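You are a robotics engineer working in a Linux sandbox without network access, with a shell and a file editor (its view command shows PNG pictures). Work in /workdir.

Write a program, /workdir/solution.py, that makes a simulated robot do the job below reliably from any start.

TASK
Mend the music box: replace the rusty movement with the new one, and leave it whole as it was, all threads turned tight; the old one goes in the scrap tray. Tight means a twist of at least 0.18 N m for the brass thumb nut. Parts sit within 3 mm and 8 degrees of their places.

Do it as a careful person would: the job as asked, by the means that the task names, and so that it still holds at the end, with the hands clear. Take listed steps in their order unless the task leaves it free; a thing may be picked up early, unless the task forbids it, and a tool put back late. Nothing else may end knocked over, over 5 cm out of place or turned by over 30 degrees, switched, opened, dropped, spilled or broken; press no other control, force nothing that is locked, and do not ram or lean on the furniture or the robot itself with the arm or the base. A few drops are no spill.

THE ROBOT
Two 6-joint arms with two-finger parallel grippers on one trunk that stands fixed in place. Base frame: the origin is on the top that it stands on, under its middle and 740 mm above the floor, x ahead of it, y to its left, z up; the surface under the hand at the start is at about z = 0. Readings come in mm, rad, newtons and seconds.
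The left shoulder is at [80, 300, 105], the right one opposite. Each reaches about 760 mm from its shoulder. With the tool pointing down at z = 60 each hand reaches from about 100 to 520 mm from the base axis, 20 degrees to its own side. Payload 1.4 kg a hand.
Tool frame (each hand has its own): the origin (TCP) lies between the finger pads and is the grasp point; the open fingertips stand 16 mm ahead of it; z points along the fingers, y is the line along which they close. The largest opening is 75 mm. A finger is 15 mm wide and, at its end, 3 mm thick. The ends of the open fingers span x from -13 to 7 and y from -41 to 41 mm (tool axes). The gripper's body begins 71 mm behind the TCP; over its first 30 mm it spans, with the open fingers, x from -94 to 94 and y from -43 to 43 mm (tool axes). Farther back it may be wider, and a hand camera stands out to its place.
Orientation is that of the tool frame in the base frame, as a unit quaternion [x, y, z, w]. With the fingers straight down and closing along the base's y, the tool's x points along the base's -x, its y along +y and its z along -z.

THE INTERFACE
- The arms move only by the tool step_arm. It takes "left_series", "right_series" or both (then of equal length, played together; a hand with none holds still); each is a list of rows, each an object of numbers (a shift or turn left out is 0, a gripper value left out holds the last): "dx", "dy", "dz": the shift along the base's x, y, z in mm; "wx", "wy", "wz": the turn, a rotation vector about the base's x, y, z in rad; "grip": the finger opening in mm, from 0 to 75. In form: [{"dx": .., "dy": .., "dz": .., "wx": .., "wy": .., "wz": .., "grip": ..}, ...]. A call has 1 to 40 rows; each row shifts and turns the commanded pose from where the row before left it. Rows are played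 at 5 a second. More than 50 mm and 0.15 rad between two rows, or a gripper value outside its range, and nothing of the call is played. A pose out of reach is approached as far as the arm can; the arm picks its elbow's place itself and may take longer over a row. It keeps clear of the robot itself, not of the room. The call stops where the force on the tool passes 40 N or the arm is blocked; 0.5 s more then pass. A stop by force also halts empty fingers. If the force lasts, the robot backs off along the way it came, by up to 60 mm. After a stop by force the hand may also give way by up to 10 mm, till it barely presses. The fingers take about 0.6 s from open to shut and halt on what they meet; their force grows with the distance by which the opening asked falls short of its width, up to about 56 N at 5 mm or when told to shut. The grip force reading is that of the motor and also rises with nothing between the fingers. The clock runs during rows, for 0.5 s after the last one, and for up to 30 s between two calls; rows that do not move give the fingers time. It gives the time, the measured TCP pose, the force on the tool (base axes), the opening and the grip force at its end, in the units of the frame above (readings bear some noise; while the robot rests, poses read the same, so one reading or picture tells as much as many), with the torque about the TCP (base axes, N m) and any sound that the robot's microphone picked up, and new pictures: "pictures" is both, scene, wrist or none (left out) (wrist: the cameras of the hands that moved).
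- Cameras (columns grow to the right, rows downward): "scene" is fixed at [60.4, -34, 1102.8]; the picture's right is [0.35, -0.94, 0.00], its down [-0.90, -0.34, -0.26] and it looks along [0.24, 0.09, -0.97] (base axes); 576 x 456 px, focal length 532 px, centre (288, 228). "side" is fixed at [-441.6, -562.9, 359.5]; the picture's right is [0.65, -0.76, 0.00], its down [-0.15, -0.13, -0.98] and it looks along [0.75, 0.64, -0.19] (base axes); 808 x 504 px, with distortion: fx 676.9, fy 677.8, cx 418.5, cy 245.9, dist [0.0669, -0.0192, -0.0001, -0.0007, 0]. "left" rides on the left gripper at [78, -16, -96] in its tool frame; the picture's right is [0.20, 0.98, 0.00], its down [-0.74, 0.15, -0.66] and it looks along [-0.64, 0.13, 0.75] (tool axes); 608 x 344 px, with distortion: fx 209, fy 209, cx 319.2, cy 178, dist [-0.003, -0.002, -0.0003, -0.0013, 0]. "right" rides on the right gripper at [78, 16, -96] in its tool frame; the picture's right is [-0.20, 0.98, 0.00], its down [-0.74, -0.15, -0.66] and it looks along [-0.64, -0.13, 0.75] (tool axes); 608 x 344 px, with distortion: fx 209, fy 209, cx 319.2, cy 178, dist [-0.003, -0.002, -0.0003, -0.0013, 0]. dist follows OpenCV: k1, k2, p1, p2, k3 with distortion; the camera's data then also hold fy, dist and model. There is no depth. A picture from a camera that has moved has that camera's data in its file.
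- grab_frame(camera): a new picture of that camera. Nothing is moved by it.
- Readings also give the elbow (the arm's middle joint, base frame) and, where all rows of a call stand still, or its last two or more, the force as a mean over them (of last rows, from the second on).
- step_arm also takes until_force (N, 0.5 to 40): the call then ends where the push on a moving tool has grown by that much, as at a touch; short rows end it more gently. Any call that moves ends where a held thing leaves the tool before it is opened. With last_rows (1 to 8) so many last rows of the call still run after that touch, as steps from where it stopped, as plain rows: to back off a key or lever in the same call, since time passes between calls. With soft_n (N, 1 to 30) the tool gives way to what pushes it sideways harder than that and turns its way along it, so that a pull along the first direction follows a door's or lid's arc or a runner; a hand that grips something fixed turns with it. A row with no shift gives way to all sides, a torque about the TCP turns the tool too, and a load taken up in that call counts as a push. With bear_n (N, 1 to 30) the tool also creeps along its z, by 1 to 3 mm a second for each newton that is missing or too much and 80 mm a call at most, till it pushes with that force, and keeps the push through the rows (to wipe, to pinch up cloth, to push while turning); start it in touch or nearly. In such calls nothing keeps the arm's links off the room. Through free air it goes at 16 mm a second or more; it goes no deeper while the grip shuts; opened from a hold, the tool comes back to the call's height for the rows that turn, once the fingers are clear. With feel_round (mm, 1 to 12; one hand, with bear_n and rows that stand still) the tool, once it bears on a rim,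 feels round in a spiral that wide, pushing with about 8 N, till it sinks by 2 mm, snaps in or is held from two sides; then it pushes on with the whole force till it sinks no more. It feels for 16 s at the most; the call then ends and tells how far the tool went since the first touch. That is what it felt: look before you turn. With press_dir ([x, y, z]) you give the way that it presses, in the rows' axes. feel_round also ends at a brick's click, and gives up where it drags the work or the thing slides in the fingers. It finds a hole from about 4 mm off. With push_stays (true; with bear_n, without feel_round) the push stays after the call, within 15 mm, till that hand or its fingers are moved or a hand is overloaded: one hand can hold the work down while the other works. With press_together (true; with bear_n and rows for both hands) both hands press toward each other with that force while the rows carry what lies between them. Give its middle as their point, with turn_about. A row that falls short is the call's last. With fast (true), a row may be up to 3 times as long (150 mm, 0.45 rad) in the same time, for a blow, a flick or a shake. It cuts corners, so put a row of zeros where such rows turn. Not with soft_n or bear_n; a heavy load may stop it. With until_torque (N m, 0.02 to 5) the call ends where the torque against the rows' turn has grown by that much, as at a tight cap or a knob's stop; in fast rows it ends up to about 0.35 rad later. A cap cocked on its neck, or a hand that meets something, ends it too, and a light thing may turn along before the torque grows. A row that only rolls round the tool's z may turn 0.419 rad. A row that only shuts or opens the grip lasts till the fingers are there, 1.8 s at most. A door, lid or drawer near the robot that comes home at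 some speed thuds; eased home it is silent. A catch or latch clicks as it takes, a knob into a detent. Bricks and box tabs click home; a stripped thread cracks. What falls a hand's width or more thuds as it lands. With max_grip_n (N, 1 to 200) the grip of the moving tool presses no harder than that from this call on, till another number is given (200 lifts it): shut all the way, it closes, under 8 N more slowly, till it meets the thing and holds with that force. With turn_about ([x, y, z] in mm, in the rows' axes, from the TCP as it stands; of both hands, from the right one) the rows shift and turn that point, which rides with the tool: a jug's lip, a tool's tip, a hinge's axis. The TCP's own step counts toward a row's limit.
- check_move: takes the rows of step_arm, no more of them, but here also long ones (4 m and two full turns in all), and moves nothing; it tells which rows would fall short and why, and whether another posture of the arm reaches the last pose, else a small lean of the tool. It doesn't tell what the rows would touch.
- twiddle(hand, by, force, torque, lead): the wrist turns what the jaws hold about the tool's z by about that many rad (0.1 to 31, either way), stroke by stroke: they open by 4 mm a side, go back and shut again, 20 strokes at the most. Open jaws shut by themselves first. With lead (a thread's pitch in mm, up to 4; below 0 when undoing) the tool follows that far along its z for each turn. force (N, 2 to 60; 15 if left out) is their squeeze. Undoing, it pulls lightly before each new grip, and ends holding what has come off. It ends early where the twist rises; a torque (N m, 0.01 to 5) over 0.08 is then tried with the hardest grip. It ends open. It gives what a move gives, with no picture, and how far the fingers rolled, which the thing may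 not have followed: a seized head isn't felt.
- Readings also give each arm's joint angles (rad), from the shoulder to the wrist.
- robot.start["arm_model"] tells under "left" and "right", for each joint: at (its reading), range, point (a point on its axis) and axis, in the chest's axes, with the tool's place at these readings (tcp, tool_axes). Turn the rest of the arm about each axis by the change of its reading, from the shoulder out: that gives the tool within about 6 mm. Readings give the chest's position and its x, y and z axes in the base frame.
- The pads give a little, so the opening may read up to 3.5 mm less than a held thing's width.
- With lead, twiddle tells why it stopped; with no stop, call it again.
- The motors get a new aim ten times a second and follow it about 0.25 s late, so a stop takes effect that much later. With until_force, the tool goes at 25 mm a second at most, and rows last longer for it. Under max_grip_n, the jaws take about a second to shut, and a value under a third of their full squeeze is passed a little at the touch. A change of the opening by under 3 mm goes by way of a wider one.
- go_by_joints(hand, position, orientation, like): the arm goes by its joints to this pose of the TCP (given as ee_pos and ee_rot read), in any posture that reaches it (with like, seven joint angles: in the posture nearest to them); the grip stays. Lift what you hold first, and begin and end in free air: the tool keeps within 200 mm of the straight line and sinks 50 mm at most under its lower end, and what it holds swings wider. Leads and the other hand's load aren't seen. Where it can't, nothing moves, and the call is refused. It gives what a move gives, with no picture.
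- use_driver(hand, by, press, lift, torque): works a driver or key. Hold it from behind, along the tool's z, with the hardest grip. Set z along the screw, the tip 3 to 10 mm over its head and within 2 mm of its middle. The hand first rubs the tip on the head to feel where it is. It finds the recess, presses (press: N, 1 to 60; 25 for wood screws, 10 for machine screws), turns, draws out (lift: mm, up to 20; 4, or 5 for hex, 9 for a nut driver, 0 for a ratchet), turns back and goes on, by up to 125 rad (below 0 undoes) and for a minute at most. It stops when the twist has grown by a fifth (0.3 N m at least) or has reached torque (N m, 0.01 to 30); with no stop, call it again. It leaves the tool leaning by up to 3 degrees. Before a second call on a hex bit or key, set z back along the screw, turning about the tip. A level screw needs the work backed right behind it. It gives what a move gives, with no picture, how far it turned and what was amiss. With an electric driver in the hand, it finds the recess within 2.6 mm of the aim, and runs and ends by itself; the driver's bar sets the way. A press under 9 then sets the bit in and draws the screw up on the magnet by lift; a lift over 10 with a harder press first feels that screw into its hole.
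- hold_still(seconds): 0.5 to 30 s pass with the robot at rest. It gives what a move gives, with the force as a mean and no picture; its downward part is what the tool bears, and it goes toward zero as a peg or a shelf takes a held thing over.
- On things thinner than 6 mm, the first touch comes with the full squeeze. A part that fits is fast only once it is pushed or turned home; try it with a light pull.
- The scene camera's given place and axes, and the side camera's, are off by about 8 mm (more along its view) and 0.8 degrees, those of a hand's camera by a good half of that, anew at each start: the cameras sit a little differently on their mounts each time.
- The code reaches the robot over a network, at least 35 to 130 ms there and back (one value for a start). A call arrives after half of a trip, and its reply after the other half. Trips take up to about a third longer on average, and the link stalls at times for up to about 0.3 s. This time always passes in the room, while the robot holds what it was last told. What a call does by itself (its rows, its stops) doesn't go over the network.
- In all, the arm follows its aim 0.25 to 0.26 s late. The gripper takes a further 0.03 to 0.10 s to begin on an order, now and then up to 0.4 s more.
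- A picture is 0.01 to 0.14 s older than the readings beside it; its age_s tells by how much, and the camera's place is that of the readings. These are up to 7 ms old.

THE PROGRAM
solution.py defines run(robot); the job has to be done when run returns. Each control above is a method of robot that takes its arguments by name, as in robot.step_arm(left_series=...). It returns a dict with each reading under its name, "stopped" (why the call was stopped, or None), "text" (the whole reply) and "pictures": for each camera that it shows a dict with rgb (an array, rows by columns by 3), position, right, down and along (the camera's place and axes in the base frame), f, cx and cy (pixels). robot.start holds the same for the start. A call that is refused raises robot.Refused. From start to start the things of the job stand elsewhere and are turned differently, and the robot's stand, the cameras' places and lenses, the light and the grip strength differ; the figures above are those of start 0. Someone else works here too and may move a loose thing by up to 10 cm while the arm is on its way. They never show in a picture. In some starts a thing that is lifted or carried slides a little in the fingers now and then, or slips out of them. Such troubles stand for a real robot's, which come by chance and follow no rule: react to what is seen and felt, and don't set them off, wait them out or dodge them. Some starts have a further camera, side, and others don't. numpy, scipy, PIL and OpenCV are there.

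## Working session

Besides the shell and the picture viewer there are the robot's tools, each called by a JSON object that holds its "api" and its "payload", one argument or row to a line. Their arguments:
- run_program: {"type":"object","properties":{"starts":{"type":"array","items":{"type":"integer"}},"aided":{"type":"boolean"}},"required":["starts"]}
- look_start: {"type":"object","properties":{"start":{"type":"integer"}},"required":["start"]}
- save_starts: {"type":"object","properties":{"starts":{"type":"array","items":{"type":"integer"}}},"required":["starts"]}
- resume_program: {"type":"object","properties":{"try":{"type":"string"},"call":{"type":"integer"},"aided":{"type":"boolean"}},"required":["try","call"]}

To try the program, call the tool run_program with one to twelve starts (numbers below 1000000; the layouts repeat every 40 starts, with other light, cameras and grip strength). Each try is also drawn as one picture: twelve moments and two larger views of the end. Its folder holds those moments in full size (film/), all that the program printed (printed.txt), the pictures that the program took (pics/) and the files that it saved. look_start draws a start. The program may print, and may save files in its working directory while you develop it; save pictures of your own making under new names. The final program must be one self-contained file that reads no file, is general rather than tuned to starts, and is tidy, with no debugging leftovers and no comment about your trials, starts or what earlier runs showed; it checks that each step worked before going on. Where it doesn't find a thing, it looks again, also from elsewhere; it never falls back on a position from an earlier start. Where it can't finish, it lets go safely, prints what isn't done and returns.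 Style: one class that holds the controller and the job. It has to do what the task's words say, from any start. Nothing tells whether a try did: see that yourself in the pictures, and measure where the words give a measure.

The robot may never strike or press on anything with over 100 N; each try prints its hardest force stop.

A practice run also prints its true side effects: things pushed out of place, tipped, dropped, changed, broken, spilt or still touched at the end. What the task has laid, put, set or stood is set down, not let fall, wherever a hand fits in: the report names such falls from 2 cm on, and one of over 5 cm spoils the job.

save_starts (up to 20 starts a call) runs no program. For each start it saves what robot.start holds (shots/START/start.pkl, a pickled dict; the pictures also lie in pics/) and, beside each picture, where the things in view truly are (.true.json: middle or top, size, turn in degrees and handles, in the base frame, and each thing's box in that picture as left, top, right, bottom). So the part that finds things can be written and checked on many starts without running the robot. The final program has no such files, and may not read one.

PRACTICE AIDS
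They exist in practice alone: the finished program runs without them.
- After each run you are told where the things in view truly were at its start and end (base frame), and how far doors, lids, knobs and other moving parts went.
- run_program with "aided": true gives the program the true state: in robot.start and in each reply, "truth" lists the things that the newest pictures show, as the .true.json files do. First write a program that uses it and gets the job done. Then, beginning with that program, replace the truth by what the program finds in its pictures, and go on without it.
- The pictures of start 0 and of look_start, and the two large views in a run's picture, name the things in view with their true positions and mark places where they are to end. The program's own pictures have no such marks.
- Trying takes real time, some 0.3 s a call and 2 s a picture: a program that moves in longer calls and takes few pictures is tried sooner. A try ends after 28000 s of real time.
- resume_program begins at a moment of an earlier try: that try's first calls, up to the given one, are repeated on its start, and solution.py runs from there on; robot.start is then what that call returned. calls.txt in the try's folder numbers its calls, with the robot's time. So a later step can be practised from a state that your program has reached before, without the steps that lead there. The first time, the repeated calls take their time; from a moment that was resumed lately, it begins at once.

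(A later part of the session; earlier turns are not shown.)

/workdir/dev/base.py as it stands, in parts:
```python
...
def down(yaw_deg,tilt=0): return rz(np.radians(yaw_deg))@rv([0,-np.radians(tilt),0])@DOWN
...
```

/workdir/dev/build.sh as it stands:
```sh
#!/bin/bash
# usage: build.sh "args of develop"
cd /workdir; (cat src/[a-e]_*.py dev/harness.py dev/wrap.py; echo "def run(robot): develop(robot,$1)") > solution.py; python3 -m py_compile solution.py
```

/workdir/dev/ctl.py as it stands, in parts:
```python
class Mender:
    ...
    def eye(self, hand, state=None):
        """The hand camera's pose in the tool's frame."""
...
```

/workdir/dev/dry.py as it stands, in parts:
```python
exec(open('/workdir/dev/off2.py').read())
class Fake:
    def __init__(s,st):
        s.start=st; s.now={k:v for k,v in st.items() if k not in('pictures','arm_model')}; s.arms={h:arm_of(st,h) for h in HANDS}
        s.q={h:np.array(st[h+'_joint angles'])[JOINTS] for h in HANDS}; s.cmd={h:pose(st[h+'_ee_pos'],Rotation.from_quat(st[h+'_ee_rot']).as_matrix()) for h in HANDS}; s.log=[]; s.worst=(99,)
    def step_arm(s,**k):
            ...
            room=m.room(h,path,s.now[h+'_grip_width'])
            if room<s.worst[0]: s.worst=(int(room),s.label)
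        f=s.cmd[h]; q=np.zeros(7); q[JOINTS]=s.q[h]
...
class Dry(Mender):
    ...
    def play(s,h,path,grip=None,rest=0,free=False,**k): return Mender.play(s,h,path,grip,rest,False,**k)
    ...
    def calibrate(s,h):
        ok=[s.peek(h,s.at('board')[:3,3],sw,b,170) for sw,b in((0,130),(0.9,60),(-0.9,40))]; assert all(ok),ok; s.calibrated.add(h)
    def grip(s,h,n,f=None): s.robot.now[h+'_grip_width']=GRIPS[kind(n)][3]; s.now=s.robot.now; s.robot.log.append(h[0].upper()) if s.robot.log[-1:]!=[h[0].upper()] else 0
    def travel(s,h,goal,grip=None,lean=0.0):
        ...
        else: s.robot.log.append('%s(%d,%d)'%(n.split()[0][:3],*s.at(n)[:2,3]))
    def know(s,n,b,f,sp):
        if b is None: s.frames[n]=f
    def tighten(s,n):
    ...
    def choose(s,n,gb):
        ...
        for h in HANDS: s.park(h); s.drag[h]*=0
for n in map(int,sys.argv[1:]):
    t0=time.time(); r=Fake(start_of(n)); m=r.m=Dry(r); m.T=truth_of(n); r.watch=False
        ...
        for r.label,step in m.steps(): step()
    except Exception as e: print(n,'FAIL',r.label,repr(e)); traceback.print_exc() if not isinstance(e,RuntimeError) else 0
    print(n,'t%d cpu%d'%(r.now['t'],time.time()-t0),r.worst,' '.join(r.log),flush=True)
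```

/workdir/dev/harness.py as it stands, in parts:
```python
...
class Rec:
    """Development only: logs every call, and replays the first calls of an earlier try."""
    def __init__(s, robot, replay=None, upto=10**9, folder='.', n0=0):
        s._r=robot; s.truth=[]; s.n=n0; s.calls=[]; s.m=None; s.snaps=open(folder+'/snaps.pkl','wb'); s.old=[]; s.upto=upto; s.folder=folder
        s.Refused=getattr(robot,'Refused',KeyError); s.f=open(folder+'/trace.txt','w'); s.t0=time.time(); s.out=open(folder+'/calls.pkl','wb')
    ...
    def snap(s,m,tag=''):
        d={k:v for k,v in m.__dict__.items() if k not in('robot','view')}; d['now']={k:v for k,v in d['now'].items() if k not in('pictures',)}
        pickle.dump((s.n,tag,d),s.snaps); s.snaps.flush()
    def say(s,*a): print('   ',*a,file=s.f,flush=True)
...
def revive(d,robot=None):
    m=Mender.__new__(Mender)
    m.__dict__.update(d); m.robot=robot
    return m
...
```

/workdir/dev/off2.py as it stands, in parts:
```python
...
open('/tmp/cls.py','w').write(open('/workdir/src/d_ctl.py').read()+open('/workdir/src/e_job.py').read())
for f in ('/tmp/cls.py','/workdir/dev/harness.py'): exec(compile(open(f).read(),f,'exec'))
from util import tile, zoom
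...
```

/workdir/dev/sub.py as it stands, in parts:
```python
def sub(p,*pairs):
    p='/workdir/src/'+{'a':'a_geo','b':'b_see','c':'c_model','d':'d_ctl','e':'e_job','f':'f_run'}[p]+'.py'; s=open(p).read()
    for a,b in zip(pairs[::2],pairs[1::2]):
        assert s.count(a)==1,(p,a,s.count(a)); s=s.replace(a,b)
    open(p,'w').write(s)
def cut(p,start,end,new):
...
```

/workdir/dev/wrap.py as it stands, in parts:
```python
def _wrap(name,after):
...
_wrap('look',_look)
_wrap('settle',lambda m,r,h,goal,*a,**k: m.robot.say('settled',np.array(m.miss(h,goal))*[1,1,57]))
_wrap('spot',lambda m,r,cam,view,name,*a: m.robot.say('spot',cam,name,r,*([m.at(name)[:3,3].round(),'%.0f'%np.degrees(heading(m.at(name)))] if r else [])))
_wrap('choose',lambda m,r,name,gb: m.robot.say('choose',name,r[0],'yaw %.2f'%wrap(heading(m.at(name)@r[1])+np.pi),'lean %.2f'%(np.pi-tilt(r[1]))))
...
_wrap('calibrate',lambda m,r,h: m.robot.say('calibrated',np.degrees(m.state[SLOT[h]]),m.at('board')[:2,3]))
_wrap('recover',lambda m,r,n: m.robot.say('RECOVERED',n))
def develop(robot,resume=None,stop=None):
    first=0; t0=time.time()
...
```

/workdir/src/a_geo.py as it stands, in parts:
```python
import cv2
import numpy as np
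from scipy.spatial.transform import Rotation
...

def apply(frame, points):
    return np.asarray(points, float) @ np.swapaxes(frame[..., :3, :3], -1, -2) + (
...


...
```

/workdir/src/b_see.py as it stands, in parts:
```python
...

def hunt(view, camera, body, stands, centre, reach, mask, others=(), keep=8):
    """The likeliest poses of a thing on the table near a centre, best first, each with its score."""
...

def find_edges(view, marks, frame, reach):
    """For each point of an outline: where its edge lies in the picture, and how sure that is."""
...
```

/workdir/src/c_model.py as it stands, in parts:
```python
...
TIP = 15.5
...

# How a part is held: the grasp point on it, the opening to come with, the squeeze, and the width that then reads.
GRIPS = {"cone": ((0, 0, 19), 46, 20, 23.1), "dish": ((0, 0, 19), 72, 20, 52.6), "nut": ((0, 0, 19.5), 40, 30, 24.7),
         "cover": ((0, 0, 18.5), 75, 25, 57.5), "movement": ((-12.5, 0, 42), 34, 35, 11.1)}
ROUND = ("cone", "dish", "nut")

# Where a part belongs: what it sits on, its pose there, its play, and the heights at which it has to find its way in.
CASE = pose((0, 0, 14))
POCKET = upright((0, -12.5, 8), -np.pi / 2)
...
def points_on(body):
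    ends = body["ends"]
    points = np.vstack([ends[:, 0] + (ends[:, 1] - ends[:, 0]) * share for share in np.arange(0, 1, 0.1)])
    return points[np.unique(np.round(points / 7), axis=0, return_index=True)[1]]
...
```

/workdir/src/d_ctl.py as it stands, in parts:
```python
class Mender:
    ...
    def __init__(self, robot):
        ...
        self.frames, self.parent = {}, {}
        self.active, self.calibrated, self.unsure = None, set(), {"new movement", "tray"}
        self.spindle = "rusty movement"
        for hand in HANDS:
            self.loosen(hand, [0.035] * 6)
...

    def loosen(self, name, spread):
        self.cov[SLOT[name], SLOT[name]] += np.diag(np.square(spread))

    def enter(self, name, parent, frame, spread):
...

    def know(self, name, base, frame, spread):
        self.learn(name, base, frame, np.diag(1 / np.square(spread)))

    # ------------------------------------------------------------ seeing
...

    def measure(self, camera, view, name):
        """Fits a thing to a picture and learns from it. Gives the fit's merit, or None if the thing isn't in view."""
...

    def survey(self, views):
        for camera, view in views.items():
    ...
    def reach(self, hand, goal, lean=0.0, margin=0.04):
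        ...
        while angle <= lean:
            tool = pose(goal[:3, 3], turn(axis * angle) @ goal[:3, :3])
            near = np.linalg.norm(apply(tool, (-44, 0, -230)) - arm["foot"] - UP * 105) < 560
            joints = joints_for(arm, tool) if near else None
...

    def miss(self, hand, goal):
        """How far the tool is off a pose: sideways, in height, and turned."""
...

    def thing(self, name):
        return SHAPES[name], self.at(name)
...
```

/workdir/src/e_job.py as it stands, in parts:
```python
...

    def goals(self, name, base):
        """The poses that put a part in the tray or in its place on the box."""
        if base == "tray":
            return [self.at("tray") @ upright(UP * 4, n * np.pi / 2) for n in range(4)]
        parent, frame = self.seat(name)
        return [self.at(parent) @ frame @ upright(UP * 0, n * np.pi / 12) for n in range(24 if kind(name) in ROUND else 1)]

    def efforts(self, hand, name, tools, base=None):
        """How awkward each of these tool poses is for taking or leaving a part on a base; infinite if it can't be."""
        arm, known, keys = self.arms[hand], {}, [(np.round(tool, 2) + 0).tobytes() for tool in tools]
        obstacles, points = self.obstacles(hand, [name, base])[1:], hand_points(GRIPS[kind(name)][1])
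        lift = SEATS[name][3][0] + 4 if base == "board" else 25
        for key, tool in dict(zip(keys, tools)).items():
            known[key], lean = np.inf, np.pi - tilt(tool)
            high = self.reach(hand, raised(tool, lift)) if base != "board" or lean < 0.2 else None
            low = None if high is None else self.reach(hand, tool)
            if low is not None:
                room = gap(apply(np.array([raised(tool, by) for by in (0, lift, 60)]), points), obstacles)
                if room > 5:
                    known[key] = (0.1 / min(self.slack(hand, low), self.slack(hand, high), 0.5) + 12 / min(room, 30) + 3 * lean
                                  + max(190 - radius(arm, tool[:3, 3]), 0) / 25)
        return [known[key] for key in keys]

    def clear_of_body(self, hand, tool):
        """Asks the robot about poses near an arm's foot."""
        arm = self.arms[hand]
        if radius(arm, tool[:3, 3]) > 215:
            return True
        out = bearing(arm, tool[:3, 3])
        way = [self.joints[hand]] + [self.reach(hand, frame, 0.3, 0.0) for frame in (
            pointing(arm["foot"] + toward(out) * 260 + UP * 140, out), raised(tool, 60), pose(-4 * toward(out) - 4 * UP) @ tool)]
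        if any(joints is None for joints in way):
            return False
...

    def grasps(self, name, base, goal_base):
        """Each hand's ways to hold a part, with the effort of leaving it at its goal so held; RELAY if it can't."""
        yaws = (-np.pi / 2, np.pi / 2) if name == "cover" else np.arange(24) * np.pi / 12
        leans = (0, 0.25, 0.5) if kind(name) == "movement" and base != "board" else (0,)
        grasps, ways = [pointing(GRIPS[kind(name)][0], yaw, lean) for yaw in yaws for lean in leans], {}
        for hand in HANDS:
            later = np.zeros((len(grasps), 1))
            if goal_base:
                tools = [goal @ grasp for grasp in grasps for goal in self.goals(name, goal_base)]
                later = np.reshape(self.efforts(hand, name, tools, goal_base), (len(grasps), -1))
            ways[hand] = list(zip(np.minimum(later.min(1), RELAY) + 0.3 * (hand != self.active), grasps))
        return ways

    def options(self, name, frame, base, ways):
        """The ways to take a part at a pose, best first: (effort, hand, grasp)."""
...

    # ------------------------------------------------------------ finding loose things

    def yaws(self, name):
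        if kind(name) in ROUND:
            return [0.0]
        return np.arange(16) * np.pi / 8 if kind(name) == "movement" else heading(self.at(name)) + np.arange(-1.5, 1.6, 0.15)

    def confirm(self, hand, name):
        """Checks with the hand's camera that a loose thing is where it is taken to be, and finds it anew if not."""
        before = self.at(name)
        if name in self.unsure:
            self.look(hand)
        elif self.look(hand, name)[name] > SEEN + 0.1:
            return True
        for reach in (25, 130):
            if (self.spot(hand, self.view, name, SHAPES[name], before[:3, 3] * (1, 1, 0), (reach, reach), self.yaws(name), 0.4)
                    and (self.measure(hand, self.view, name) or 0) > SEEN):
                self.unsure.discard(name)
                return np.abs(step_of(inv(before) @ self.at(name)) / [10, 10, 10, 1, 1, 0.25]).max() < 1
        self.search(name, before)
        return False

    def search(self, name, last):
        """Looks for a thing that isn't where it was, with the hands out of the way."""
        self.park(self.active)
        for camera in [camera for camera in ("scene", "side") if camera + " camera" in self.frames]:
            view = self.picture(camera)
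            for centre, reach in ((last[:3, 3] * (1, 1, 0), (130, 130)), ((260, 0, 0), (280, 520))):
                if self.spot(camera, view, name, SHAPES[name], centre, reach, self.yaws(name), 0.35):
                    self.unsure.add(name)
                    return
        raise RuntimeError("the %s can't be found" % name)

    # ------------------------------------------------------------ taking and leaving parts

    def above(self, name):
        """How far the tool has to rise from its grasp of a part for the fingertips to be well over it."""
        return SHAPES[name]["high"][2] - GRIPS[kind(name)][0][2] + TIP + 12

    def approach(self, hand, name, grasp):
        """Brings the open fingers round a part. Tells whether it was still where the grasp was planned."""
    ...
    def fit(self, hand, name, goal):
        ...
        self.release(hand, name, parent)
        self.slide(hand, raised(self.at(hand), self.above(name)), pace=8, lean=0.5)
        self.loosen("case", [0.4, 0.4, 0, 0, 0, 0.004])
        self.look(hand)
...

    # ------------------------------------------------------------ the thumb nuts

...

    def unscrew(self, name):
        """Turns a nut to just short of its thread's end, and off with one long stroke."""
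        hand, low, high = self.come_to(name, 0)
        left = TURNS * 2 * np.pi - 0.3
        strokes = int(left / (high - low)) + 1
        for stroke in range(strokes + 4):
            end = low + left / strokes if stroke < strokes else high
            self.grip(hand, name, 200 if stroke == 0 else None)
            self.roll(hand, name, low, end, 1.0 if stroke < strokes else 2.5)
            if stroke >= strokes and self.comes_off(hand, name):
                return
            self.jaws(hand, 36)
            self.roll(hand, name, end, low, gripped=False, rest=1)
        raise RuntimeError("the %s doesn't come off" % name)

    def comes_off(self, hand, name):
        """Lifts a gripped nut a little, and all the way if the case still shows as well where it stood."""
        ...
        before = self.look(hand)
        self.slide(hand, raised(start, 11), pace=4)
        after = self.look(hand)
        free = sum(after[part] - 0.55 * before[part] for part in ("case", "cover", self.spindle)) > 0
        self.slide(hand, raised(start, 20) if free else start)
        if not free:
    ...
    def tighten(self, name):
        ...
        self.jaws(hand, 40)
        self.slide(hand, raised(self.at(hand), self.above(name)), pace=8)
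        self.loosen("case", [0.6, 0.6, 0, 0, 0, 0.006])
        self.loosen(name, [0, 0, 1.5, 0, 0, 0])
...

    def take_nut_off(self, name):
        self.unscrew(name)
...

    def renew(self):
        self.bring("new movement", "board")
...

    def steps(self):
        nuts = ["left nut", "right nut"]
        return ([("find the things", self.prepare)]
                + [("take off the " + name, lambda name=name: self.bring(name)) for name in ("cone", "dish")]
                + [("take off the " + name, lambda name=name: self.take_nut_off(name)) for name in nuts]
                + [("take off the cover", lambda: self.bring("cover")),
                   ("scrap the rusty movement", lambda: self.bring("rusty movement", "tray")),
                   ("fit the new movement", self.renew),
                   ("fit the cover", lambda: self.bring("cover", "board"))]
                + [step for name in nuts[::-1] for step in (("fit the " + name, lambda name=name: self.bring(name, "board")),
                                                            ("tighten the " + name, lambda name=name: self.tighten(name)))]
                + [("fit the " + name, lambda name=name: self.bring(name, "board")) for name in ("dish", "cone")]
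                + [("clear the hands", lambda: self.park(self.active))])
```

```bash
cd /workdir; cp -r src dev/old/src_018; cat > /tmp/e.py <<'E'
exec(open('/workdir/dev/sub.py').read())
# ---- geometry
sub('a','''def apply(frame, points):''','''def spread_of(sizes, frame=np.eye(4)):
    """The covariance for what rides at this pose on a parent that is unsure by these sizes."""
    return carried(frame) @ np.diag(np.square(sizes)) @ carried(frame).T


def apply(frame, points):''')
s=open('/workdir/src/a_geo.py').read().rstrip('\n')+'''


def relief(things, centre, size=300):
    """A function that gives the height of these things at points near a centre."""
    back, cells = inv(pose(centre + UP * 5e4, np.diag([1.0, -1, -1]))), grid(*2 * [np.arange(-size, size, 2)])
    depth = cast([(body, back @ frame) for body, frame in things], np.c_[cells * (1, -1) / 5e4, np.ones(len(cells))])[0]
    heights = cv2.dilate(np.maximum(5e4 - depth, 0).reshape(size, size), np.ones((2, 2)))

    def height(points):
        index = np.clip((points[..., :2] - centre[:2] + size + 2) / 2, 0, size - 1).astype(int)
        return heights[index[..., 0], index[..., 1]]

    return height


def let_fall(points, frames, height):
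    """Where a thing of these points comes to rest below each of these alike poses, in groups that are alike again."""
    middle, own = points.mean(0), turn(UP * heading(frames[0]))
    places, axes, each = apply(frames, [middle]), frames[:, :3, :3], np.arange(len(frames))
    if height(apply(frames, points)).max() > 0:
        for size in (0.35, 0.35, 0.17, 0.08, 0.04):
            tips = nudge(grid([0], [0], [0], [0, -size, size], [0, -size, size], [0]))[:, None, :3, :3]
            tried = own @ tips @ own.T @ axes
            offsets = (points - middle) @ np.swapaxes(tried, -1, -2)
            level = (height(places + offsets) - offsets[..., 2]).max(-1)
            axes, places[:, 0, 2] = tried[level.argmin(0), each], level.min(0)
    frames = frames.copy()
    frames[:, :3, :3], frames[:, :3, 3] = axes, places[:, 0] - axes @ middle
    groups = np.unique(np.round(np.c_[axes[:, 2] * 3, places[:, 0, 2] / 15]), axis=0, return_inverse=True)[1].ravel()
    return [frames[groups == group] for group in range(groups.max() + 1)]
'''
open('/workdir/src/a_geo.py','w').write(s)
cut('b','def hunt(','def find_edges','''def hunt(view, camera, body, stands, centre, reach, mask, others, fall=None, seeds=()):
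    """The likeliest pose of a thing near a centre, and its score. It stands on the table, or as fall lets it down."""
    size = np.linalg.norm((body["high"] - body["low"])[:2])
    back, found = inv(camera), [(np.inf, inv(camera) @ seed) for seed in seeds]
    around = pixels(view, apply(back, centre + grid(*2 * [np.arange(-300, 301, 20)], [0])))[None]
    view["ground"] = np.median(sample(view["tint"], around)[sample(uncovered(view, others), around) > 0.5], axis=0)
    pixel = max(np.linalg.norm(apply(back, centre)), 150) / view["focal"][0]
    blur = int(np.clip(size / pixel / 20, 1, 4))
    step, spacing = (0.5 + blur) * pixel, max(size / pixel / 14, 2)
    counts = np.ceil(np.array(reach) / (30 * pixel))
    shifts = nudge(grid(*[np.arange(-half, half, step) for half in reach / counts], *4 * [[0]]))
    for x, y in grid(*[np.arange(1 - n, n, 2) / n for n in counts]) * reach:
        place = pose(centre + np.array([x, y, 0]))
        if inside(view, pixels(view, (back @ place)[:3, 3]), -30):
            for stand in stands:
                for frames in fall(place @ shifts @ stand) if fall else [place @ shifts @ stand]:
                    typical = frames[np.linalg.norm(frames - frames.mean(0), axis=(1, 2)).argmin()]
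                    marks = filled(view, body, back @ typical, spacing, others[2:] if fall else ())
                    if min(len(marks["points"]), len(marks["area"])) > 7:
                        score = scores(view, marks, back @ frames, blur, mask)
                        found.append((score.max(), back @ frames[score.argmax()]))
    best = 0.0, None
    for _, frame in sorted(found, key=lambda entry: -entry[0])[:24 + len(seeds)]:
        marks, level = filled(view, body, frame, spacing / 2, others), pose(axes=(camera @ frame)[:3, :3])
        if min(len(marks["points"]), len(marks["area"])) > 7:
            free = bool(fall) and (camera @ frame)[2, 3] > 1
            cov = spread_of([step, step, 2 * free, 4 / size * free, 4 / size * free, 0.12 * (len(stands) > 1)], level)
            frame, score = align(view, marks, frame, cov, mask, 200 + 400 * free)
            best = max(best, (score, camera @ frame), key=lambda entry: entry[0])
    return best


''')
# ---- model
cut('c','# How a part is held','# Where a part belongs','''# How a part is held: the grasp point on it, the opening to come with, the squeeze, and the width that then reads.
GRIPS = {"cone": ((0, 0, 19.5), 46, 20, 23.1), "dish": ((0, 0, 20.5), 72, 25, 52.6), "nut": ((0, 0, 19.5), 40, 30, 24.7),
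         "cover": ((0, 0, 20.3), 75, 30, 57.5), "movement": ((-12.5, 0, 40), 34, 35, 11.1)}
ROUND, FLAT, TAPERED = ("cone", "dish", "nut"), ("dish", "cover"), ("cone", "movement")
PADS, TIPS = pose(UP * 11), pose(UP * TIP)

''')
sub('c','np.arange(0, 1, 0.1)])','np.arange(0, 1, 0.05)])')
# ---- controller
sub('d','''        self.active, self.calibrated, self.unsure = None, set(), {"new movement", "tray"}
        self.spindle = "rusty movement"
''','''        self.active, self.view, self.calibrated = None, None, set()
        self.unsure, self.lost = {"new movement", "tray"}, set()
        self.spindle = "rusty movement"
        self.wound = dict.fromkeys(("left nut", "right nut"), TURNS * 2 * np.pi - 0.3)
''',
'''    def loosen(self, name, spread):
        self.cov[SLOT[name], SLOT[name]] += np.diag(np.square(spread))
''','''    def loosen(self, name, spread):
        self.cov[SLOT[name], SLOT[name]] += spread if np.ndim(spread) == 2 else spread_of(spread)
''',
'''    def know(self, name, base, frame, spread):
        self.learn(name, base, frame, np.diag(1 / np.square(spread)))
''','''    def know(self, name, base, frame, spread, axes=np.eye(4)):
        self.learn(name, base, frame, spread_of(1 / np.array(spread), axes))
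''')
cut('d','    def measure(self','    def survey(self','''    def match(self, camera, view, name, doubt=0.0):
        """Fits a thing to a picture near its estimate: the pose, its evidence and its merit, or None if not in view."""
        guess, change = self.relative(name, camera + " camera")
        cov, others = change @ self.cov @ change.T + doubt, self.scenery(camera, [name])
        rough = self.marks(camera, view, name, 2.0 if kind(name) in ROUND else 5.0, 1.0)
        if len(rough["points"]) < 10:
            return None
        if name == "board":
            for rider in [other for other in ("case", "cover") if self.root(other) == name]:
                more = self.marks(camera, view, rider, 5.0, 1.0)
                more["points"] = apply(self.relative(rider, name)[0], more["points"])
                rough = {key: np.concatenate([rough[key], more[key]], -2) for key in rough}
        return refine(view, SHAPES[name], others, guess, cov, align(view, rough, guess, cov)[0])

    def measure(self, camera, view, name, doubt=None):
        """Learns a thing's pose from a picture and gives the merit; it has shifted within a doubt if that fits far better."""
        fit = self.match(camera, view, name)
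        other = None if doubt is None else self.match(camera, view, name, doubt)
        if other and other[3] > max(1.2 * (fit[3] if fit else 0) + 0.04, SEEN):
            self.loosen(name, doubt)
            fit = other
        if fit and fit[3] > SEEN:
            self.learn(name, camera + " camera", *fit[:3])
        return fit[3] if fit else 0.0

    def look(self, hand, *names):
        """Measures the box, what is on it or in the hand, and the named things, which may have shifted; gives the merits."""
        self.view, held = self.picture(hand), self.held(hand)
        self.loosen(hand + " play", [PLAY / 2] * 6)
        doubts = {name: spread_of([2.5, 2.5, 3, 0.04, 0.04, 0.04]) for name in names}
        if held:
            self.loosen(held, [0.3, 0.3, 0.3, 0.008, 0.008, 0.008])
            doubts[held] = spread_of([3, 0.3, 5, 0.01, 0.09, 0.01], inv(PADS) @ self.frames[held])
        return {name: self.measure(hand, self.view, name, doubts.get(name)) for name in SHAPES
                if name in self.frames and (self.root(name) in ("board", hand) or name in names)}

    def spot(self, camera, view, name, body, centre, reach, yaws, least, fallen=False):
        """Looks for a thing on the table, or fallen onto whatever is there, and enters it if it shows well enough."""
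        centre, open_to_view, fall, seeds = np.multiply(centre, (1.0, 1, 0)), [name, "mat"], None, []
        under = [other for other in SHAPES if other in self.frames and other != name]
        if fallen:
            height = relief([self.thing(other) for other in under], centre)
            open_to_view += ["tray"] + [other for other in under if self.root(other) == "board" and kind(other) != kind(name)]
            fall = functools.partial(let_fall, POINTS[name], height=height)
            parent, seat = self.seat(name)
            if np.linalg.norm((self.at(parent) @ seat)[:2, 3] - centre[:2]) < reach[0] and self.root(parent) == "board":
                seeds = [self.at(parent) @ raised(seat, by) for by in np.arange(0, SEATS[name][3][-1] + 1, 5)]
        score, frame = hunt(view, self.at(camera + " camera"), body, [upright((0, 0, 0), yaw) for yaw in yaws], centre,
                            np.array(reach, float), uncovered(view, self.scenery(camera, open_to_view)),
                            self.scenery(camera, [name]), fall, seeds)
        if score < least:
            return False
        rough = name in SEATS and gap(apply(frame, POINTS[name]), [self.thing(other) for other in under]) < 8
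        near, level = 3 if camera in HANDS else 5, pose(axes=frame[:3, :3])
        self.enter(name, None, frame, spread_of([300, 300, *([3, 0.07, 0.07] if rough else [0.1, 0.002, 0.002]), 1], level))
        self.know(name, camera + " camera", inv(self.at(camera + " camera")) @ frame,
                  [near, near, np.inf, np.inf, np.inf, 0.06], level)
        return True

''')
sub('a','import cv2\n','import functools\n\nimport cv2\n')
sub('d','''            tool = pose(goal[:3, 3], turn(axis * angle) @ goal[:3, :3])
''','''            tool = pose((goal @ TIPS)[:3, 3], turn(axis * angle) @ goal[:3, :3]) @ inv(TIPS)
''')
cut('d','    def miss(self','    def thing(self','''    def miss(self, hand, joints):
        """How far the fingertips are from where these motor angles would put them: sideways, in height, and turned."""
        here, goal = self.at(hand) @ TIPS, forward(self.arms[hand], joints + self.offset(hand))[0] @ TIPS
        shift = here[:3, 3] - goal[:3, 3]
        return np.array([np.hypot(*shift[:2]), abs(shift[2]), np.linalg.norm(turn_of(here @ inv(goal)))])

    def settle(self, hand, goal, within, tries=4):
        """Brings the tool onto a true pose, each time from the same side, so that friction acts alike."""
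        back = np.array([0.007, -0.013, -0.015, 0.012, 0.008 * HANDS[hand], 0.012])
        want = self.line(hand, goal, goal, 1, 0.3)[0]
        for _ in range(tries):
            if (self.miss(hand, want) < (within, 2, within / 60)).all():
                break
            self.play(hand, [want + back * share for share in (1, 1, 0.6, 0.3, 0.1, 0)], rest=1, free=True)

''')
# ---- planning
cut('e','    def goals(self','    def clear_of_body','''    def goals(self, name, base):
        """The poses that put a part in the tray or in its place on the box, the one that it had first."""
        if base == "tray":
            return [self.at("tray") @ upright(UP * 4, n * np.pi / 2) for n in range(4)]
        parent, frame = self.seat(name)
        return [self.at(parent) @ frame @ upright(UP * 0, n * np.pi / 12) for n in range(24 if kind(name) in ROUND else 1)]

    def efforts(self, hand, name, tools, base=None):
        """How awkward each of these tool poses is for taking or leaving a part on a base; infinite if it can't be."""
        arm, known, keys = self.arms[hand], {}, [(np.round(tool, 2) + 0).tobytes() for tool in tools]
        obstacles, points = self.obstacles(hand, [name, base])[1:], hand_points(GRIPS[kind(name)][1])
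        lift = SEATS[name][3][0] + 4 if base == "board" else 25
        for key, tool in dict(zip(keys, tools)).items():
            known[key], lean = np.inf, np.pi - tilt(tool)
            low = self.reach(hand, tool) if base != "board" or lean < 0.3 else None
            high = None if low is None else self.reach(hand, raised(tool, lift), 0.15)
            if high is not None:
                room = gap(apply(np.array([raised(tool, by) for by in (0, lift, 60)]), points), obstacles)
                strain = np.linalg.norm(turn_of(forward(arm, high + self.offset(hand))[0] @ inv(tool)))
                if room > -1 and apply(tool, points)[:, 2].min() > -2:
                    known[key] = (0.1 / min(self.slack(hand, low), self.slack(hand, high), 0.5) + 10 * strain + 3 * lean
                                  + 12 / np.clip(room, 1, 30) + max(6 - room, 0) + max(190 - radius(arm, tool[:3, 3]), 0) / 25)
        return [known[key] for key in keys]

    def leaving(self, hand, name, base, grasps):
        """For each grasp and each goal, the effort of leaving a part there; dish and cone are best turned as they were."""
        tools = [goal @ grasp for grasp in grasps for goal in self.goals(name, base)]
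        costs = np.reshape(self.efforts(hand, name, tools, base), (len(grasps), -1))
        costs[:, 1:] += name in ("dish", "cone")
        return costs

''')
cut('e','    def grasps(self','    def options(self','''    def grasps(self, name, base, goal_base):
        """Each hand's ways to hold a part, with the effort of leaving it at its goal so held; RELAY if it can't."""
        yaws = (-np.pi / 2, np.pi / 2) if name == "cover" else np.arange(24) * np.pi / 12
        leans = (0, 0.25, 0.5) if kind(name) == "movement" and base != "board" else (0,)
        if base != "board" and self.root(name) == name and self.at(name)[2, 3] > 5:
            leans = (0, 0.25, 0.5, -0.25, -0.5)
        point = np.subtract(GRIPS[kind(name)][0], PADS[:3, 3])
        grasps, ways = [pointing(point, yaw, lean) @ inv(PADS) for yaw in yaws for lean in leans], {}
        for hand in HANDS:
            later = self.leaving(hand, name, goal_base, grasps).min(1) if goal_base else np.zeros(len(grasps))
            ways[hand] = list(zip(np.minimum(later, RELAY) + 0.3 * (hand != self.active), grasps))
        return ways

''')
cut('e','    # ------------------------------------------------------------ finding loose','    # ------------------------------------------------------------ the thumb nuts','''    # ------------------------------------------------------------ finding loose things

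    def find(self, camera, view, name, centre, reach, fallen):
        """Looks for a thing again near a centre. One that lies in its place on the box rides on the box again."""
        yaws = [0] if kind(name) in ROUND else np.arange(16) * np.pi / 8 if name in SEATS and name != "cover" else np.arange(-1.5, 1.6, 0.12)
        if not self.spot(camera, view, name, SHAPES[name], centre, reach, heading(self.at(name)) + np.array(yaws),
                         0.4 if camera in HANDS else 0.35, fallen and name in SEATS):
            return False
        self.unsure.add(name)
        if camera in HANDS:
            if self.measure(camera, view, name) < SEEN:
                return False
            self.unsure.discard(name)
        if name in SEATS and self.root(self.seat(name)[0]) == "board":
            parent, seat = self.seat(name)
            off = step_of(inv(seat) @ self.relative(name, parent)[0])
            if np.hypot(*off[:2]) < 4 and off[2] < SEATS[name][3][0] and np.hypot(*off[3:5]) < 0.25:
                self.attach(name, parent, [0] * 6)
        return True

    def confirm(self, hand, name):
        """Checks with the hand's camera that a loose thing is where it is taken to be, and finds it anew if not."""
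        before = self.at(name)
        if name in self.unsure:
            self.look(hand)
        elif self.look(hand, name)[name] > SEEN + 0.1:
            return True
        for reach in (25, 130):
            if self.find(hand, self.view, name, before[:3, 3], (reach, reach), True):
                return np.abs(step_of(inv(before) @ self.at(name)) / [10, 10, 10, 0.2, 0.2, 0.25]).max() < 1
        self.enter(name, None, before, [5, 5, 3, 0.07, 0.07, 0.07])
        self.search(name)
        return False

    def search(self, name):
        """Looks for a thing that isn't where it was: from close by and from several sides, then with the fixed cameras."""
        hand, last = self.active, self.at(name)[:3, 3]
        self.lost.add(name)
        self.attach(name, None, [0] * 6)
        self.jaws(hand, 75)
        for swing in (0, 1.2, -1.2):
            if self.peek(hand, last, swing, 40, 150):
                self.look(hand)
                if self.find(hand, self.view, name, last, (110, 110), True):
                    return self.lost.discard(name)
        self.park(hand)
        views = {camera: self.picture(camera) for camera in ("scene", "side") if camera + " camera" in self.frames}
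        for centre, reach, fallen in ((last, (130, 130), True), ((260, 0, 0), (280, 520), False)):
            if any(self.find(camera, view, name, centre, reach, fallen) for camera, view in views.items()):
                return self.lost.discard(name)
        raise RuntimeError("the %s can't be found" % name)

    # ------------------------------------------------------------ taking and leaving parts

    def above(self, name):
        """How far the tool has to rise from its grasp of a part for the fingertips to be well over it."""
        return SHAPES[name]["high"][2] - GRIPS[kind(name)][0][2] + TIP + 14

    def approach(self, hand, name, grasp):
        """Brings the open fingers round a part. Tells whether it was still where the grasp was planned."""
        loose = self.root(name) == name
        self.travel(hand, raised(self.at(name) @ grasp, self.above(name) + 15 * loose), GRIPS[kind(name)][1], 0.5)
        if loose and not self.confirm(hand, name):
            return False
        if not loose:
            self.look(hand)
        goal = self.at(name) @ grasp
        self.slide(hand, raised(goal, self.above(name)), goal, lean=0.5, free=True)
        if self.look(hand, *[name] * loose)[name] < SEEN and loose and self.confirm_fails_again(name):
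            return False
        self.settle(hand, self.at(name) @ grasp, 1.5, 3)
        return True

    def grip(self, hand, name, force=None):
        """Closes the fingers on a part; a little higher or lower if they meet something wider or narrower."""
        _, opening, usual, width = GRIPS[kind(name)]
        for _ in range(3):
            excess = self.jaws(hand, 0, force or usual) - width
            if abs(excess) < 3:
                return
            self.jaws(hand, opening)
            self.slide(hand, raised(self.at(hand), 3 * np.sign(excess)), lean=0.2)
        raise RuntimeError("the fingers didn't close on the " + name)

    def gripping(self, hand, name):
        width = GRIPS[kind(name)][3]
        return self.now[hand + "_grip_force"] > 5 and (4 if kind(name) in TAPERED else width - 3) < self.opening(hand) < width + 3

    def hold(self, hand, name):
        """Takes a gripped part as riding in the hand, midway between the fingers and flat on their pads."""
        self.attach(name, hand, [0.4, 0.4, 0.4, 0.01, 0.01, 0.01])
        frame, point = self.frames[name], np.subtract(GRIPS[kind(name)][0], PADS[:3, 3])
        across = frame[1, :3] * ((1, 0, 0) if name == "cover" else (1, 1, 0))
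        square = Rotation.align_vectors([(0, 1, 0)], [frame[:3, :3] @ unit(across)])[0].as_matrix()
        self.frames[name] = pose(apply(frame, point) * (1, 0, 1), square @ frame[:3, :3]) @ pose(-point)

    def take_up(self, name, goal_base):
        """Takes a part into the hand that suits it best; a flat one with the fingertips down on what it lies on."""
        if kind(name) == "nut" and self.root(name) == "board":
            return self.unscrew(name)
        self.use(self.choose(name, goal_base)[0])
        hand, grasp = self.choose(name, goal_base)
        self.use(hand)
        if self.approach(hand, name, grasp):
            seated = self.root(name) == "board"
            self.grip(hand, name)
            if kind(name) in FLAT:
                self.jaws(hand, self.opening(hand) + 3.3)
                depth = (inv(self.at(name)) @ self.at(hand))[2, 3] - TIP
                self.slide(hand, self.at(hand) @ pose(UP * (np.clip(depth, 0, 8) + 2)), pace=3)
                self.grip(hand, name)
            self.hold(hand, name)
            self.slide(hand, raised(self.at(hand), SEATS[name][3][0] + 5 if seated else 20), lean=0.3)
            self.loosen("case", np.multiply([0.4, 0.4, 0, 0, 0, 0.004], seated))
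            self.check_grip(hand, name)

    def check_grip(self, hand, name):
        """Sees how the part lies in the fingers now."""
        if not self.gripping(hand, name):
            raise RuntimeError("the %s is not in the fingers" % name)
        self.look(hand)

    def release(self, hand, name, parent):
        self.jaws(hand, min(GRIPS[kind(name)][3] + 14, 75))
        self.attach(name, parent, [0.8, 0.8, 1, 0.03, 0.03, 0.001 if kind(name) in ROUND else 0.03])

    def set_down(self, hand, name, goal):
        """Lowers the part in the hand until it stands, lets go and rises."""
        self.travel(hand, raised(goal, 15) @ inv(self.frames[name]), lean=0.3)
        self.check_grip(hand, name)
        for depth in (6, 10, 14):
            self.slide(hand, raised(goal, -depth) @ inv(self.frames[name]), pace=4, lean=0.2)
            if self.at(name)[2, 3] - goal[2, 3] > 3 - depth:
                break
        self.release(hand, name, None)
        self.know(name, None, upright((*self.at(name)[:2, 3], goal[2, 3]), heading(self.at(name))),
                  [np.inf, np.inf, 0.05, 0.002, 0.002, np.inf])
        self.slide(hand, raised(self.at(hand), self.above(name)), pace=10, lean=0.5)
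        if self.look(hand, name)[name] < SEEN:
            self.unsure.add(name)

    def fit(self, hand, name, goal):
        """Lowers the part in the hand into its place on the box, lets go and sees that it sits."""
        parent, seat = self.seat(name)
        local = inv(self.at(parent)) @ goal
        mouths, floor = SEATS[name][3], THREAD * (kind(name) == "nut")

        def over(by, shift=(0, 0, 0), yaw=0.0):
            return pose(shift) @ raised(self.at(parent) @ local, by) @ upright(UP * 0, yaw) @ inv(self.frames[name])

        def height():
            return (inv(local) @ self.relative(name, parent)[0])[2, 3]

        self.travel(hand, over(mouths[0] + 14), lean=0.4)
        self.check_grip(hand, name)
        for mouth in mouths:
            self.slide(hand, over(max(height() - 3, mouth + 5)), over(mouth + 5), lean=0.3, free=True)
            self.check_grip(hand, name)
            for shift in PROBES:
                self.settle(hand, over(mouth + 3.5, shift), 0.6)
                if not any(shift):
                    self.check_grip(hand, name)
                    self.settle(hand, over(mouth + 3.5), 0.6)
                self.slide(hand, over(mouth - 8, shift), pace=2, lean=0.3)
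                if height() < mouth - 3.5:
                    break
                self.slide(hand, over(mouth + 5, shift), lean=0.3)
            else:
                raise RuntimeError("the %s doesn't go in" % name)
        self.slide(hand, raised(self.at(hand), floor - 4 - height()), pace=4, lean=0.3)
        for attempt in range(4):
            if height() < floor + 1.5 and (attempt or name != "cover") or attempt and kind(name) == "nut":
                break
            hops = [over(floor + 1.5 + 3.5 * (-1) ** n, toward(0.9 * n + attempt) * 2.5, 0.02 * np.sin(0.6 * n + attempt))
                    for n in range(10)]
            self.slide(hand, *hops, over(floor - 3 - attempt), pace=8, lean=0.3)
        self.release(hand, name, parent)
        self.slide(hand, raised(self.at(hand), self.above(name)), pace=8, lean=0.5)
        self.loosen("case", [0.4, 0.4, 0, 0, 0, 0.004])
        self.inspect(hand, name, raised(local, floor))

    def inspect(self, hand, name, seat):
        """Sees that a part sits at this pose on what bears it, also from other sides if it shows badly or seems off."""
        parent, most = self.parent[name], (2.5, 2.0, 0.022 if name == "cover" else 0.08)
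        for swing in (None, 1.2, -1.2):
            if swing is None or self.peek(hand, self.at(name)[:3, 3], swing, 60, 150):
                merit = self.look(hand, name)[name]
                off = step_of(inv(seat) @ self.frames[name])
                off = np.array([np.hypot(*off[:2]), off[2], np.hypot(*off[3:5])])
                if merit > SEEN and (off < most).all():
                    break
        if (off > most).any():
            raise RuntimeError("the %s doesn't sit in its place" % name)
        self.know(name, parent, seat, self.play_of(name)[:5] + [np.inf])

    def deliver(self, hand, name, base):
        """Takes the part in the hand to the tray or the box, or failing that nearer to it. Tells whether it got there."""
        costs = self.leaving(hand, name, base, [inv(self.frames[name])])[0] if base else [np.inf]
        if min(costs) > RELAY:
            self.set_down(hand, name, self.free_spot(hand, name, base))
            return base is None
        goal = min(zip(costs, self.goals(name, base)),
                   key=lambda entry: entry[0] + 0.1 * abs(wrap(heading(entry[1]) - heading(self.at(name)))))[1]
        if base == "board":
            self.fit(hand, name, goal)
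            return True
        local = inv(self.at("tray")) @ goal
        self.travel(hand, raised(goal, 40) @ inv(self.frames[name]), lean=0.4)
        if not self.confirm(hand, "tray"):
            return False
        self.set_down(hand, name, self.at("tray") @ local)
        return True

    def bring(self, name, base=None):
        """Brings a part to the box, the tray or a free spot on the table, whatever goes wrong on the way."""
        setbacks = 0
        for _ in range(24):
            hand = self.root(name)
            try:
                if name in self.lost or (not self.gripping(hand, name) if hand in HANDS else setbacks > 1):
                    setbacks = 0
                    self.search(name)
                elif hand not in HANDS:
                    self.take_up(name, base)
                    setbacks *= self.root(name) not in HANDS
                elif setbacks > 1:
                    setbacks = 0
                    self.set_down(hand, name, self.free_spot(hand, name, base))
                elif self.deliver(hand, name, base):
                    return
            except (RuntimeError, ValueError, self.robot.Refused) as setback:
                print("Trying again:", setback)
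                setbacks += 1
        raise RuntimeError("the %s couldn't be moved" % name)

''')
sub('e','''        if self.look(hand, *[name] * loose)[name] < SEEN and loose and self.confirm_fails_again(name):
            return False
''','''        if self.look(hand, *[name] * loose)[name] < 0.7 * SEEN and loose:
            self.unsure.add(name)
            return False
''','''        self.attach(name, None, [0] * 6)
        self.jaws(hand, 75)
''','''        self.attach(name, None, [0] * 6)
        if not self.held(hand):
            self.jaws(hand, 75)
''')
cut('e','    def unscrew(self','    def comes_off','''    def unscrew(self, name):
        """Turns a nut to just short of its thread's end, and off with one long stroke."""
        hand, low, high = self.come_to(name, 0)
        strokes = int(np.ceil(self.wound[name] / (high - low)))
        for stroke in range(strokes + 4):
            angle = self.wound[name] / (strokes - stroke) if stroke < strokes else high - low
            self.grip(hand, name, 200 if stroke == 0 else None)
            self.roll(hand, name, low, low + angle, 1.0 if stroke < strokes else 2.5)
            self.wound[name] = max(self.wound[name] - angle, 0)
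            if stroke >= strokes and self.comes_off(hand, name):
                return
            self.jaws(hand, 36)
            self.roll(hand, name, low + angle, low, gripped=False, rest=1)
        raise RuntimeError("the %s doesn't come off" % name)

''')
sub('e','self.slide(hand, raised(start, 11), pace=4)','self.slide(hand, raised(start, 11), pace=4, lean=0.3)',
 'self.slide(hand, raised(start, 20) if free else start)','self.slide(hand, raised(start, 20) if free else start, lean=0.3)',
 'self.slide(hand, raised(self.at(hand), self.above(name)), pace=8)\n','self.slide(hand, raised(self.at(hand), self.above(name)), pace=8, lean=0.5)\n')
cut('e','    def take_nut_off','    def renew','''    def fasten(self, name):
        """Tightens a nut; if that fails twice, it is taken off and put on afresh."""
        for attempt in range(4):
            try:
                return self.tighten(name)
            except (RuntimeError, ValueError, self.robot.Refused) as setback:
                print("Trying again:", setback)
                self.jaws(self.active, GRIPS["nut"][1])
            if attempt == 1:
                risen = self.frames[name][2, 3] - self.seat(name)[1][2, 3]
                self.wound[name] = max(TURNS - risen / PITCH - 1, 0) * 2 * np.pi
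                self.bring(name, "board")
        raise RuntimeError("the %s couldn't be tightened" % name)

''')
cut('e','    def steps(self',None,'''    def steps(self):
        nuts, step = ["left nut", "right nut"], functools.partial
        return ([("find the things", self.prepare)]
                + [("take off the " + name, step(self.bring, name)) for name in ["cone", "dish"] + nuts + ["cover"]]
                + [("scrap the rusty movement", step(self.bring, "rusty movement", "tray")),
                   ("fit the new movement", self.renew), ("fit the cover", step(self.bring, "cover", "board"))]
                + [pair for name in nuts[::-1] for pair in (("fit the " + name, step(self.bring, name, "board")),
                                                            ("tighten the " + name, step(self.fasten, name)))]
                + [("fit the " + name, step(self.bring, name, "board")) for name in ("dish", "cone")]
                + [("clear the hands", lambda: self.park(self.active))])

    def give_up(self):
        """Sets down what a hand still holds and takes the hand away."""
        hand = self.active
        try:
            name = hand and self.held(hand)
            if name and self.gripping(hand, name):
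                self.set_down(hand, name, self.free_spot(hand, name, None))
            if hand:
                self.jaws(hand, 75)
                self.park(hand)
        except (RuntimeError, ValueError, self.robot.Refused) as setback:
            print("The hand couldn't be cleared:", setback)

    def mend(self):
        steps = self.steps()
        for number, (_, step) in enumerate(steps):
            try:
                step()
            except (RuntimeError, ValueError, self.robot.Refused) as setback:
                self.give_up()
                print("Stopped, as %s. Not done: %s." % (setback, "; ".join(label for label, _ in steps[number:])))
                return
        print("The music box is mended.")
''')
E
python3 /tmp/e.py && python3 - <<'E'
import re
s=open('/workdir/dev/wrap.py').read()
s=s.replace("""_wrap('settle',lambda m,r,h,goal,*a,**k: m.robot.say('settled',np.array(m.miss(h,goal))*[1,1,57]))""","""_wrap('settle',lambda m,r,h,goal,*a,**k: m.robot.say('settled',np.array(m.miss(h,m.line(h,goal,goal,1,0.3)[0]))*[1,1,57]))""")
s=s.replace("_wrap('recover',lambda m,r,n: m.robot.say('RECOVERED',n))\n","""_wrap('search',lambda m,r,n: m.robot.say('FOUND',n,'on',m.parent[n]))
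_hunt=hunt
def hunt(*a,**k):
    t=time.process_time(); r=_hunt(*a,**k); hunt.last='score %.2f cpu %.0f'%(r[0],time.process_time()-t); return r
_insp=Mender.inspect
def _inspect(m,hand,name,seat):
    k=m.know; m.know=lambda *a: (m.robot.say('inspected',name,step_of(inv(seat)@m.frames[name])*[1,1,1,57,57,57]),k(*a))
    try: _insp(m,hand,name,seat)
    except RuntimeError: m.robot.say('OFF',name,step_of(inv(seat)@m.frames[name])*[1,1,1,57,57,57]); raise
    finally: del m.know
Mender.inspect=_inspect
_print=print
def print(*a,**k):
    _print(*a,**k)
    if 'file' not in k and Rec.last: Rec.last.say('PRINT',*a)
""")
s=s.replace("""m.robot.say('spot',cam,name,r,*([m.at(name)[:3,3].round(),'%.0f'%np.degrees(heading(m.at(name)))] if r else [])))""","""m.robot.say('spot',cam,name,r,hunt.last,*([m.at(name)[:3,3].round(),'%.0f tilt %.0f'%(np.degrees(heading(m.at(name))),np.degrees(tilt(m.at(name))))] if r else []),'truth',[(t['centre'],t['yaw'],t.get('tilt')) for t in m.robot.truth if t['name']==TN.get(name,'brass thumb nut' if 'nut' in name else name)]))""")
open('/workdir/dev/wrap.py','w').write(s)
s=open('/workdir/dev/harness.py').read()
s=s.replace('    def __init__(s, robot, replay','    last=None\n    def __init__(s, robot, replay').replace("s._r=robot; s.truth","Rec.last=s; s._r=robot; s.truth").replace("if k not in('robot','view')}","if k not in('robot','view','know')}")
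s=s.replace("m.__dict__.update(d); m.robot=robot","m.lost=set(); m.wound={n:TURNS*2*np.pi-0.3 for n in('left nut','right nut')}; m.__dict__.update(d); m.robot=robot")
open('/workdir/dev/harness.py','w').write(s)
s=open('/workdir/dev/dry.py').read()
s=s.replace("class Fake:\n","class Fake:\n    Refused=KeyError\n")
s=s.replace("s.now=s.robot.now; s.robot.log","s.robot.now[h+'_grip_force']=20; s.now=s.robot.now; s.robot.log")
s=s.replace("def know(s,n,b,f,sp):","def inspect(s,*a): pass\n    def search(s,n): raise KeyboardInterrupt('search '+n)\n    def know(s,n,b,f,sp):")
s=s.replace("assert all(ok),ok; s.calibrated.add(h)","assert all(ok),ok; s.calibrated.add(h); s.state[SLOT[h]]=OFF")
s=s.replace("for n in map(int,sys.argv[1:]):","OFF=np.array(eval(os.environ.get('OFF','[0]*6')),float)\nfor n in map(int,sys.argv[1:]):")
s=s.replace("except Exception as e:","except BaseException as e:").replace("not isinstance(e,RuntimeError)","not isinstance(e,(RuntimeError,KeyboardInterrupt))")
s=s.replace("s.worst=(int(room),s.label)","s.worst=(int(room),s.label,[k for k in m.frames if k in SHAPES and m.root(k)!=h and gap(apply(np.array([forward(m.arms[h],j+m.offset(h))[0] for j in path]),hand_points(s.now[h+'_grip_width'])),[m.thing(k)])<room+1])")
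open('/workdir/dev/dry.py','w').write(s)
E
dev/build.sh ""; export OMP_NUM_THREADS=1 OPENBLAS_NUM_THREADS=1; (python3 dev/dry.py 4 5 9 12 > /tmp/d1 2>&1 &  python3 dev/dry.py 13 14 17 28 > /tmp/d2 2>&1; wait); cat /tmp/d1 /tmp/d2 | cut -c1-300
```

```text
Traceback (most recent call last):
  File "/workdir/dev/dry.py", line 56, in <module>
    for r.label,step in m.steps(): step()
                                   ~~~~^^
  File "/workdir/dev/dry.py", line 50, in prepare
    for h in HANDS: s.park(h); s.drag[h]*=0
                    ~~~~~~^^^
  File "/tmp/cls.py", line 385, in park
    self.travel(hand, pointing(arm["foot"] + toward(0.9 * arm["side"]) * 200 + UP * 150, 0.9 * arm["side"]), lean=0.3)
    ~~~~~~~~~~~^^^^^^^^^^^^^^^^^^^^^^^^^^^^^^^^^^^^^^^^^^^^^^^^^^^^^^^^^^^^^^^^^^^^^^^^^^^^^^^^^^^^^^^^^^^^^^^^^^^^^^^
  File "/workdir/dev/dry.py", line 29, in travel
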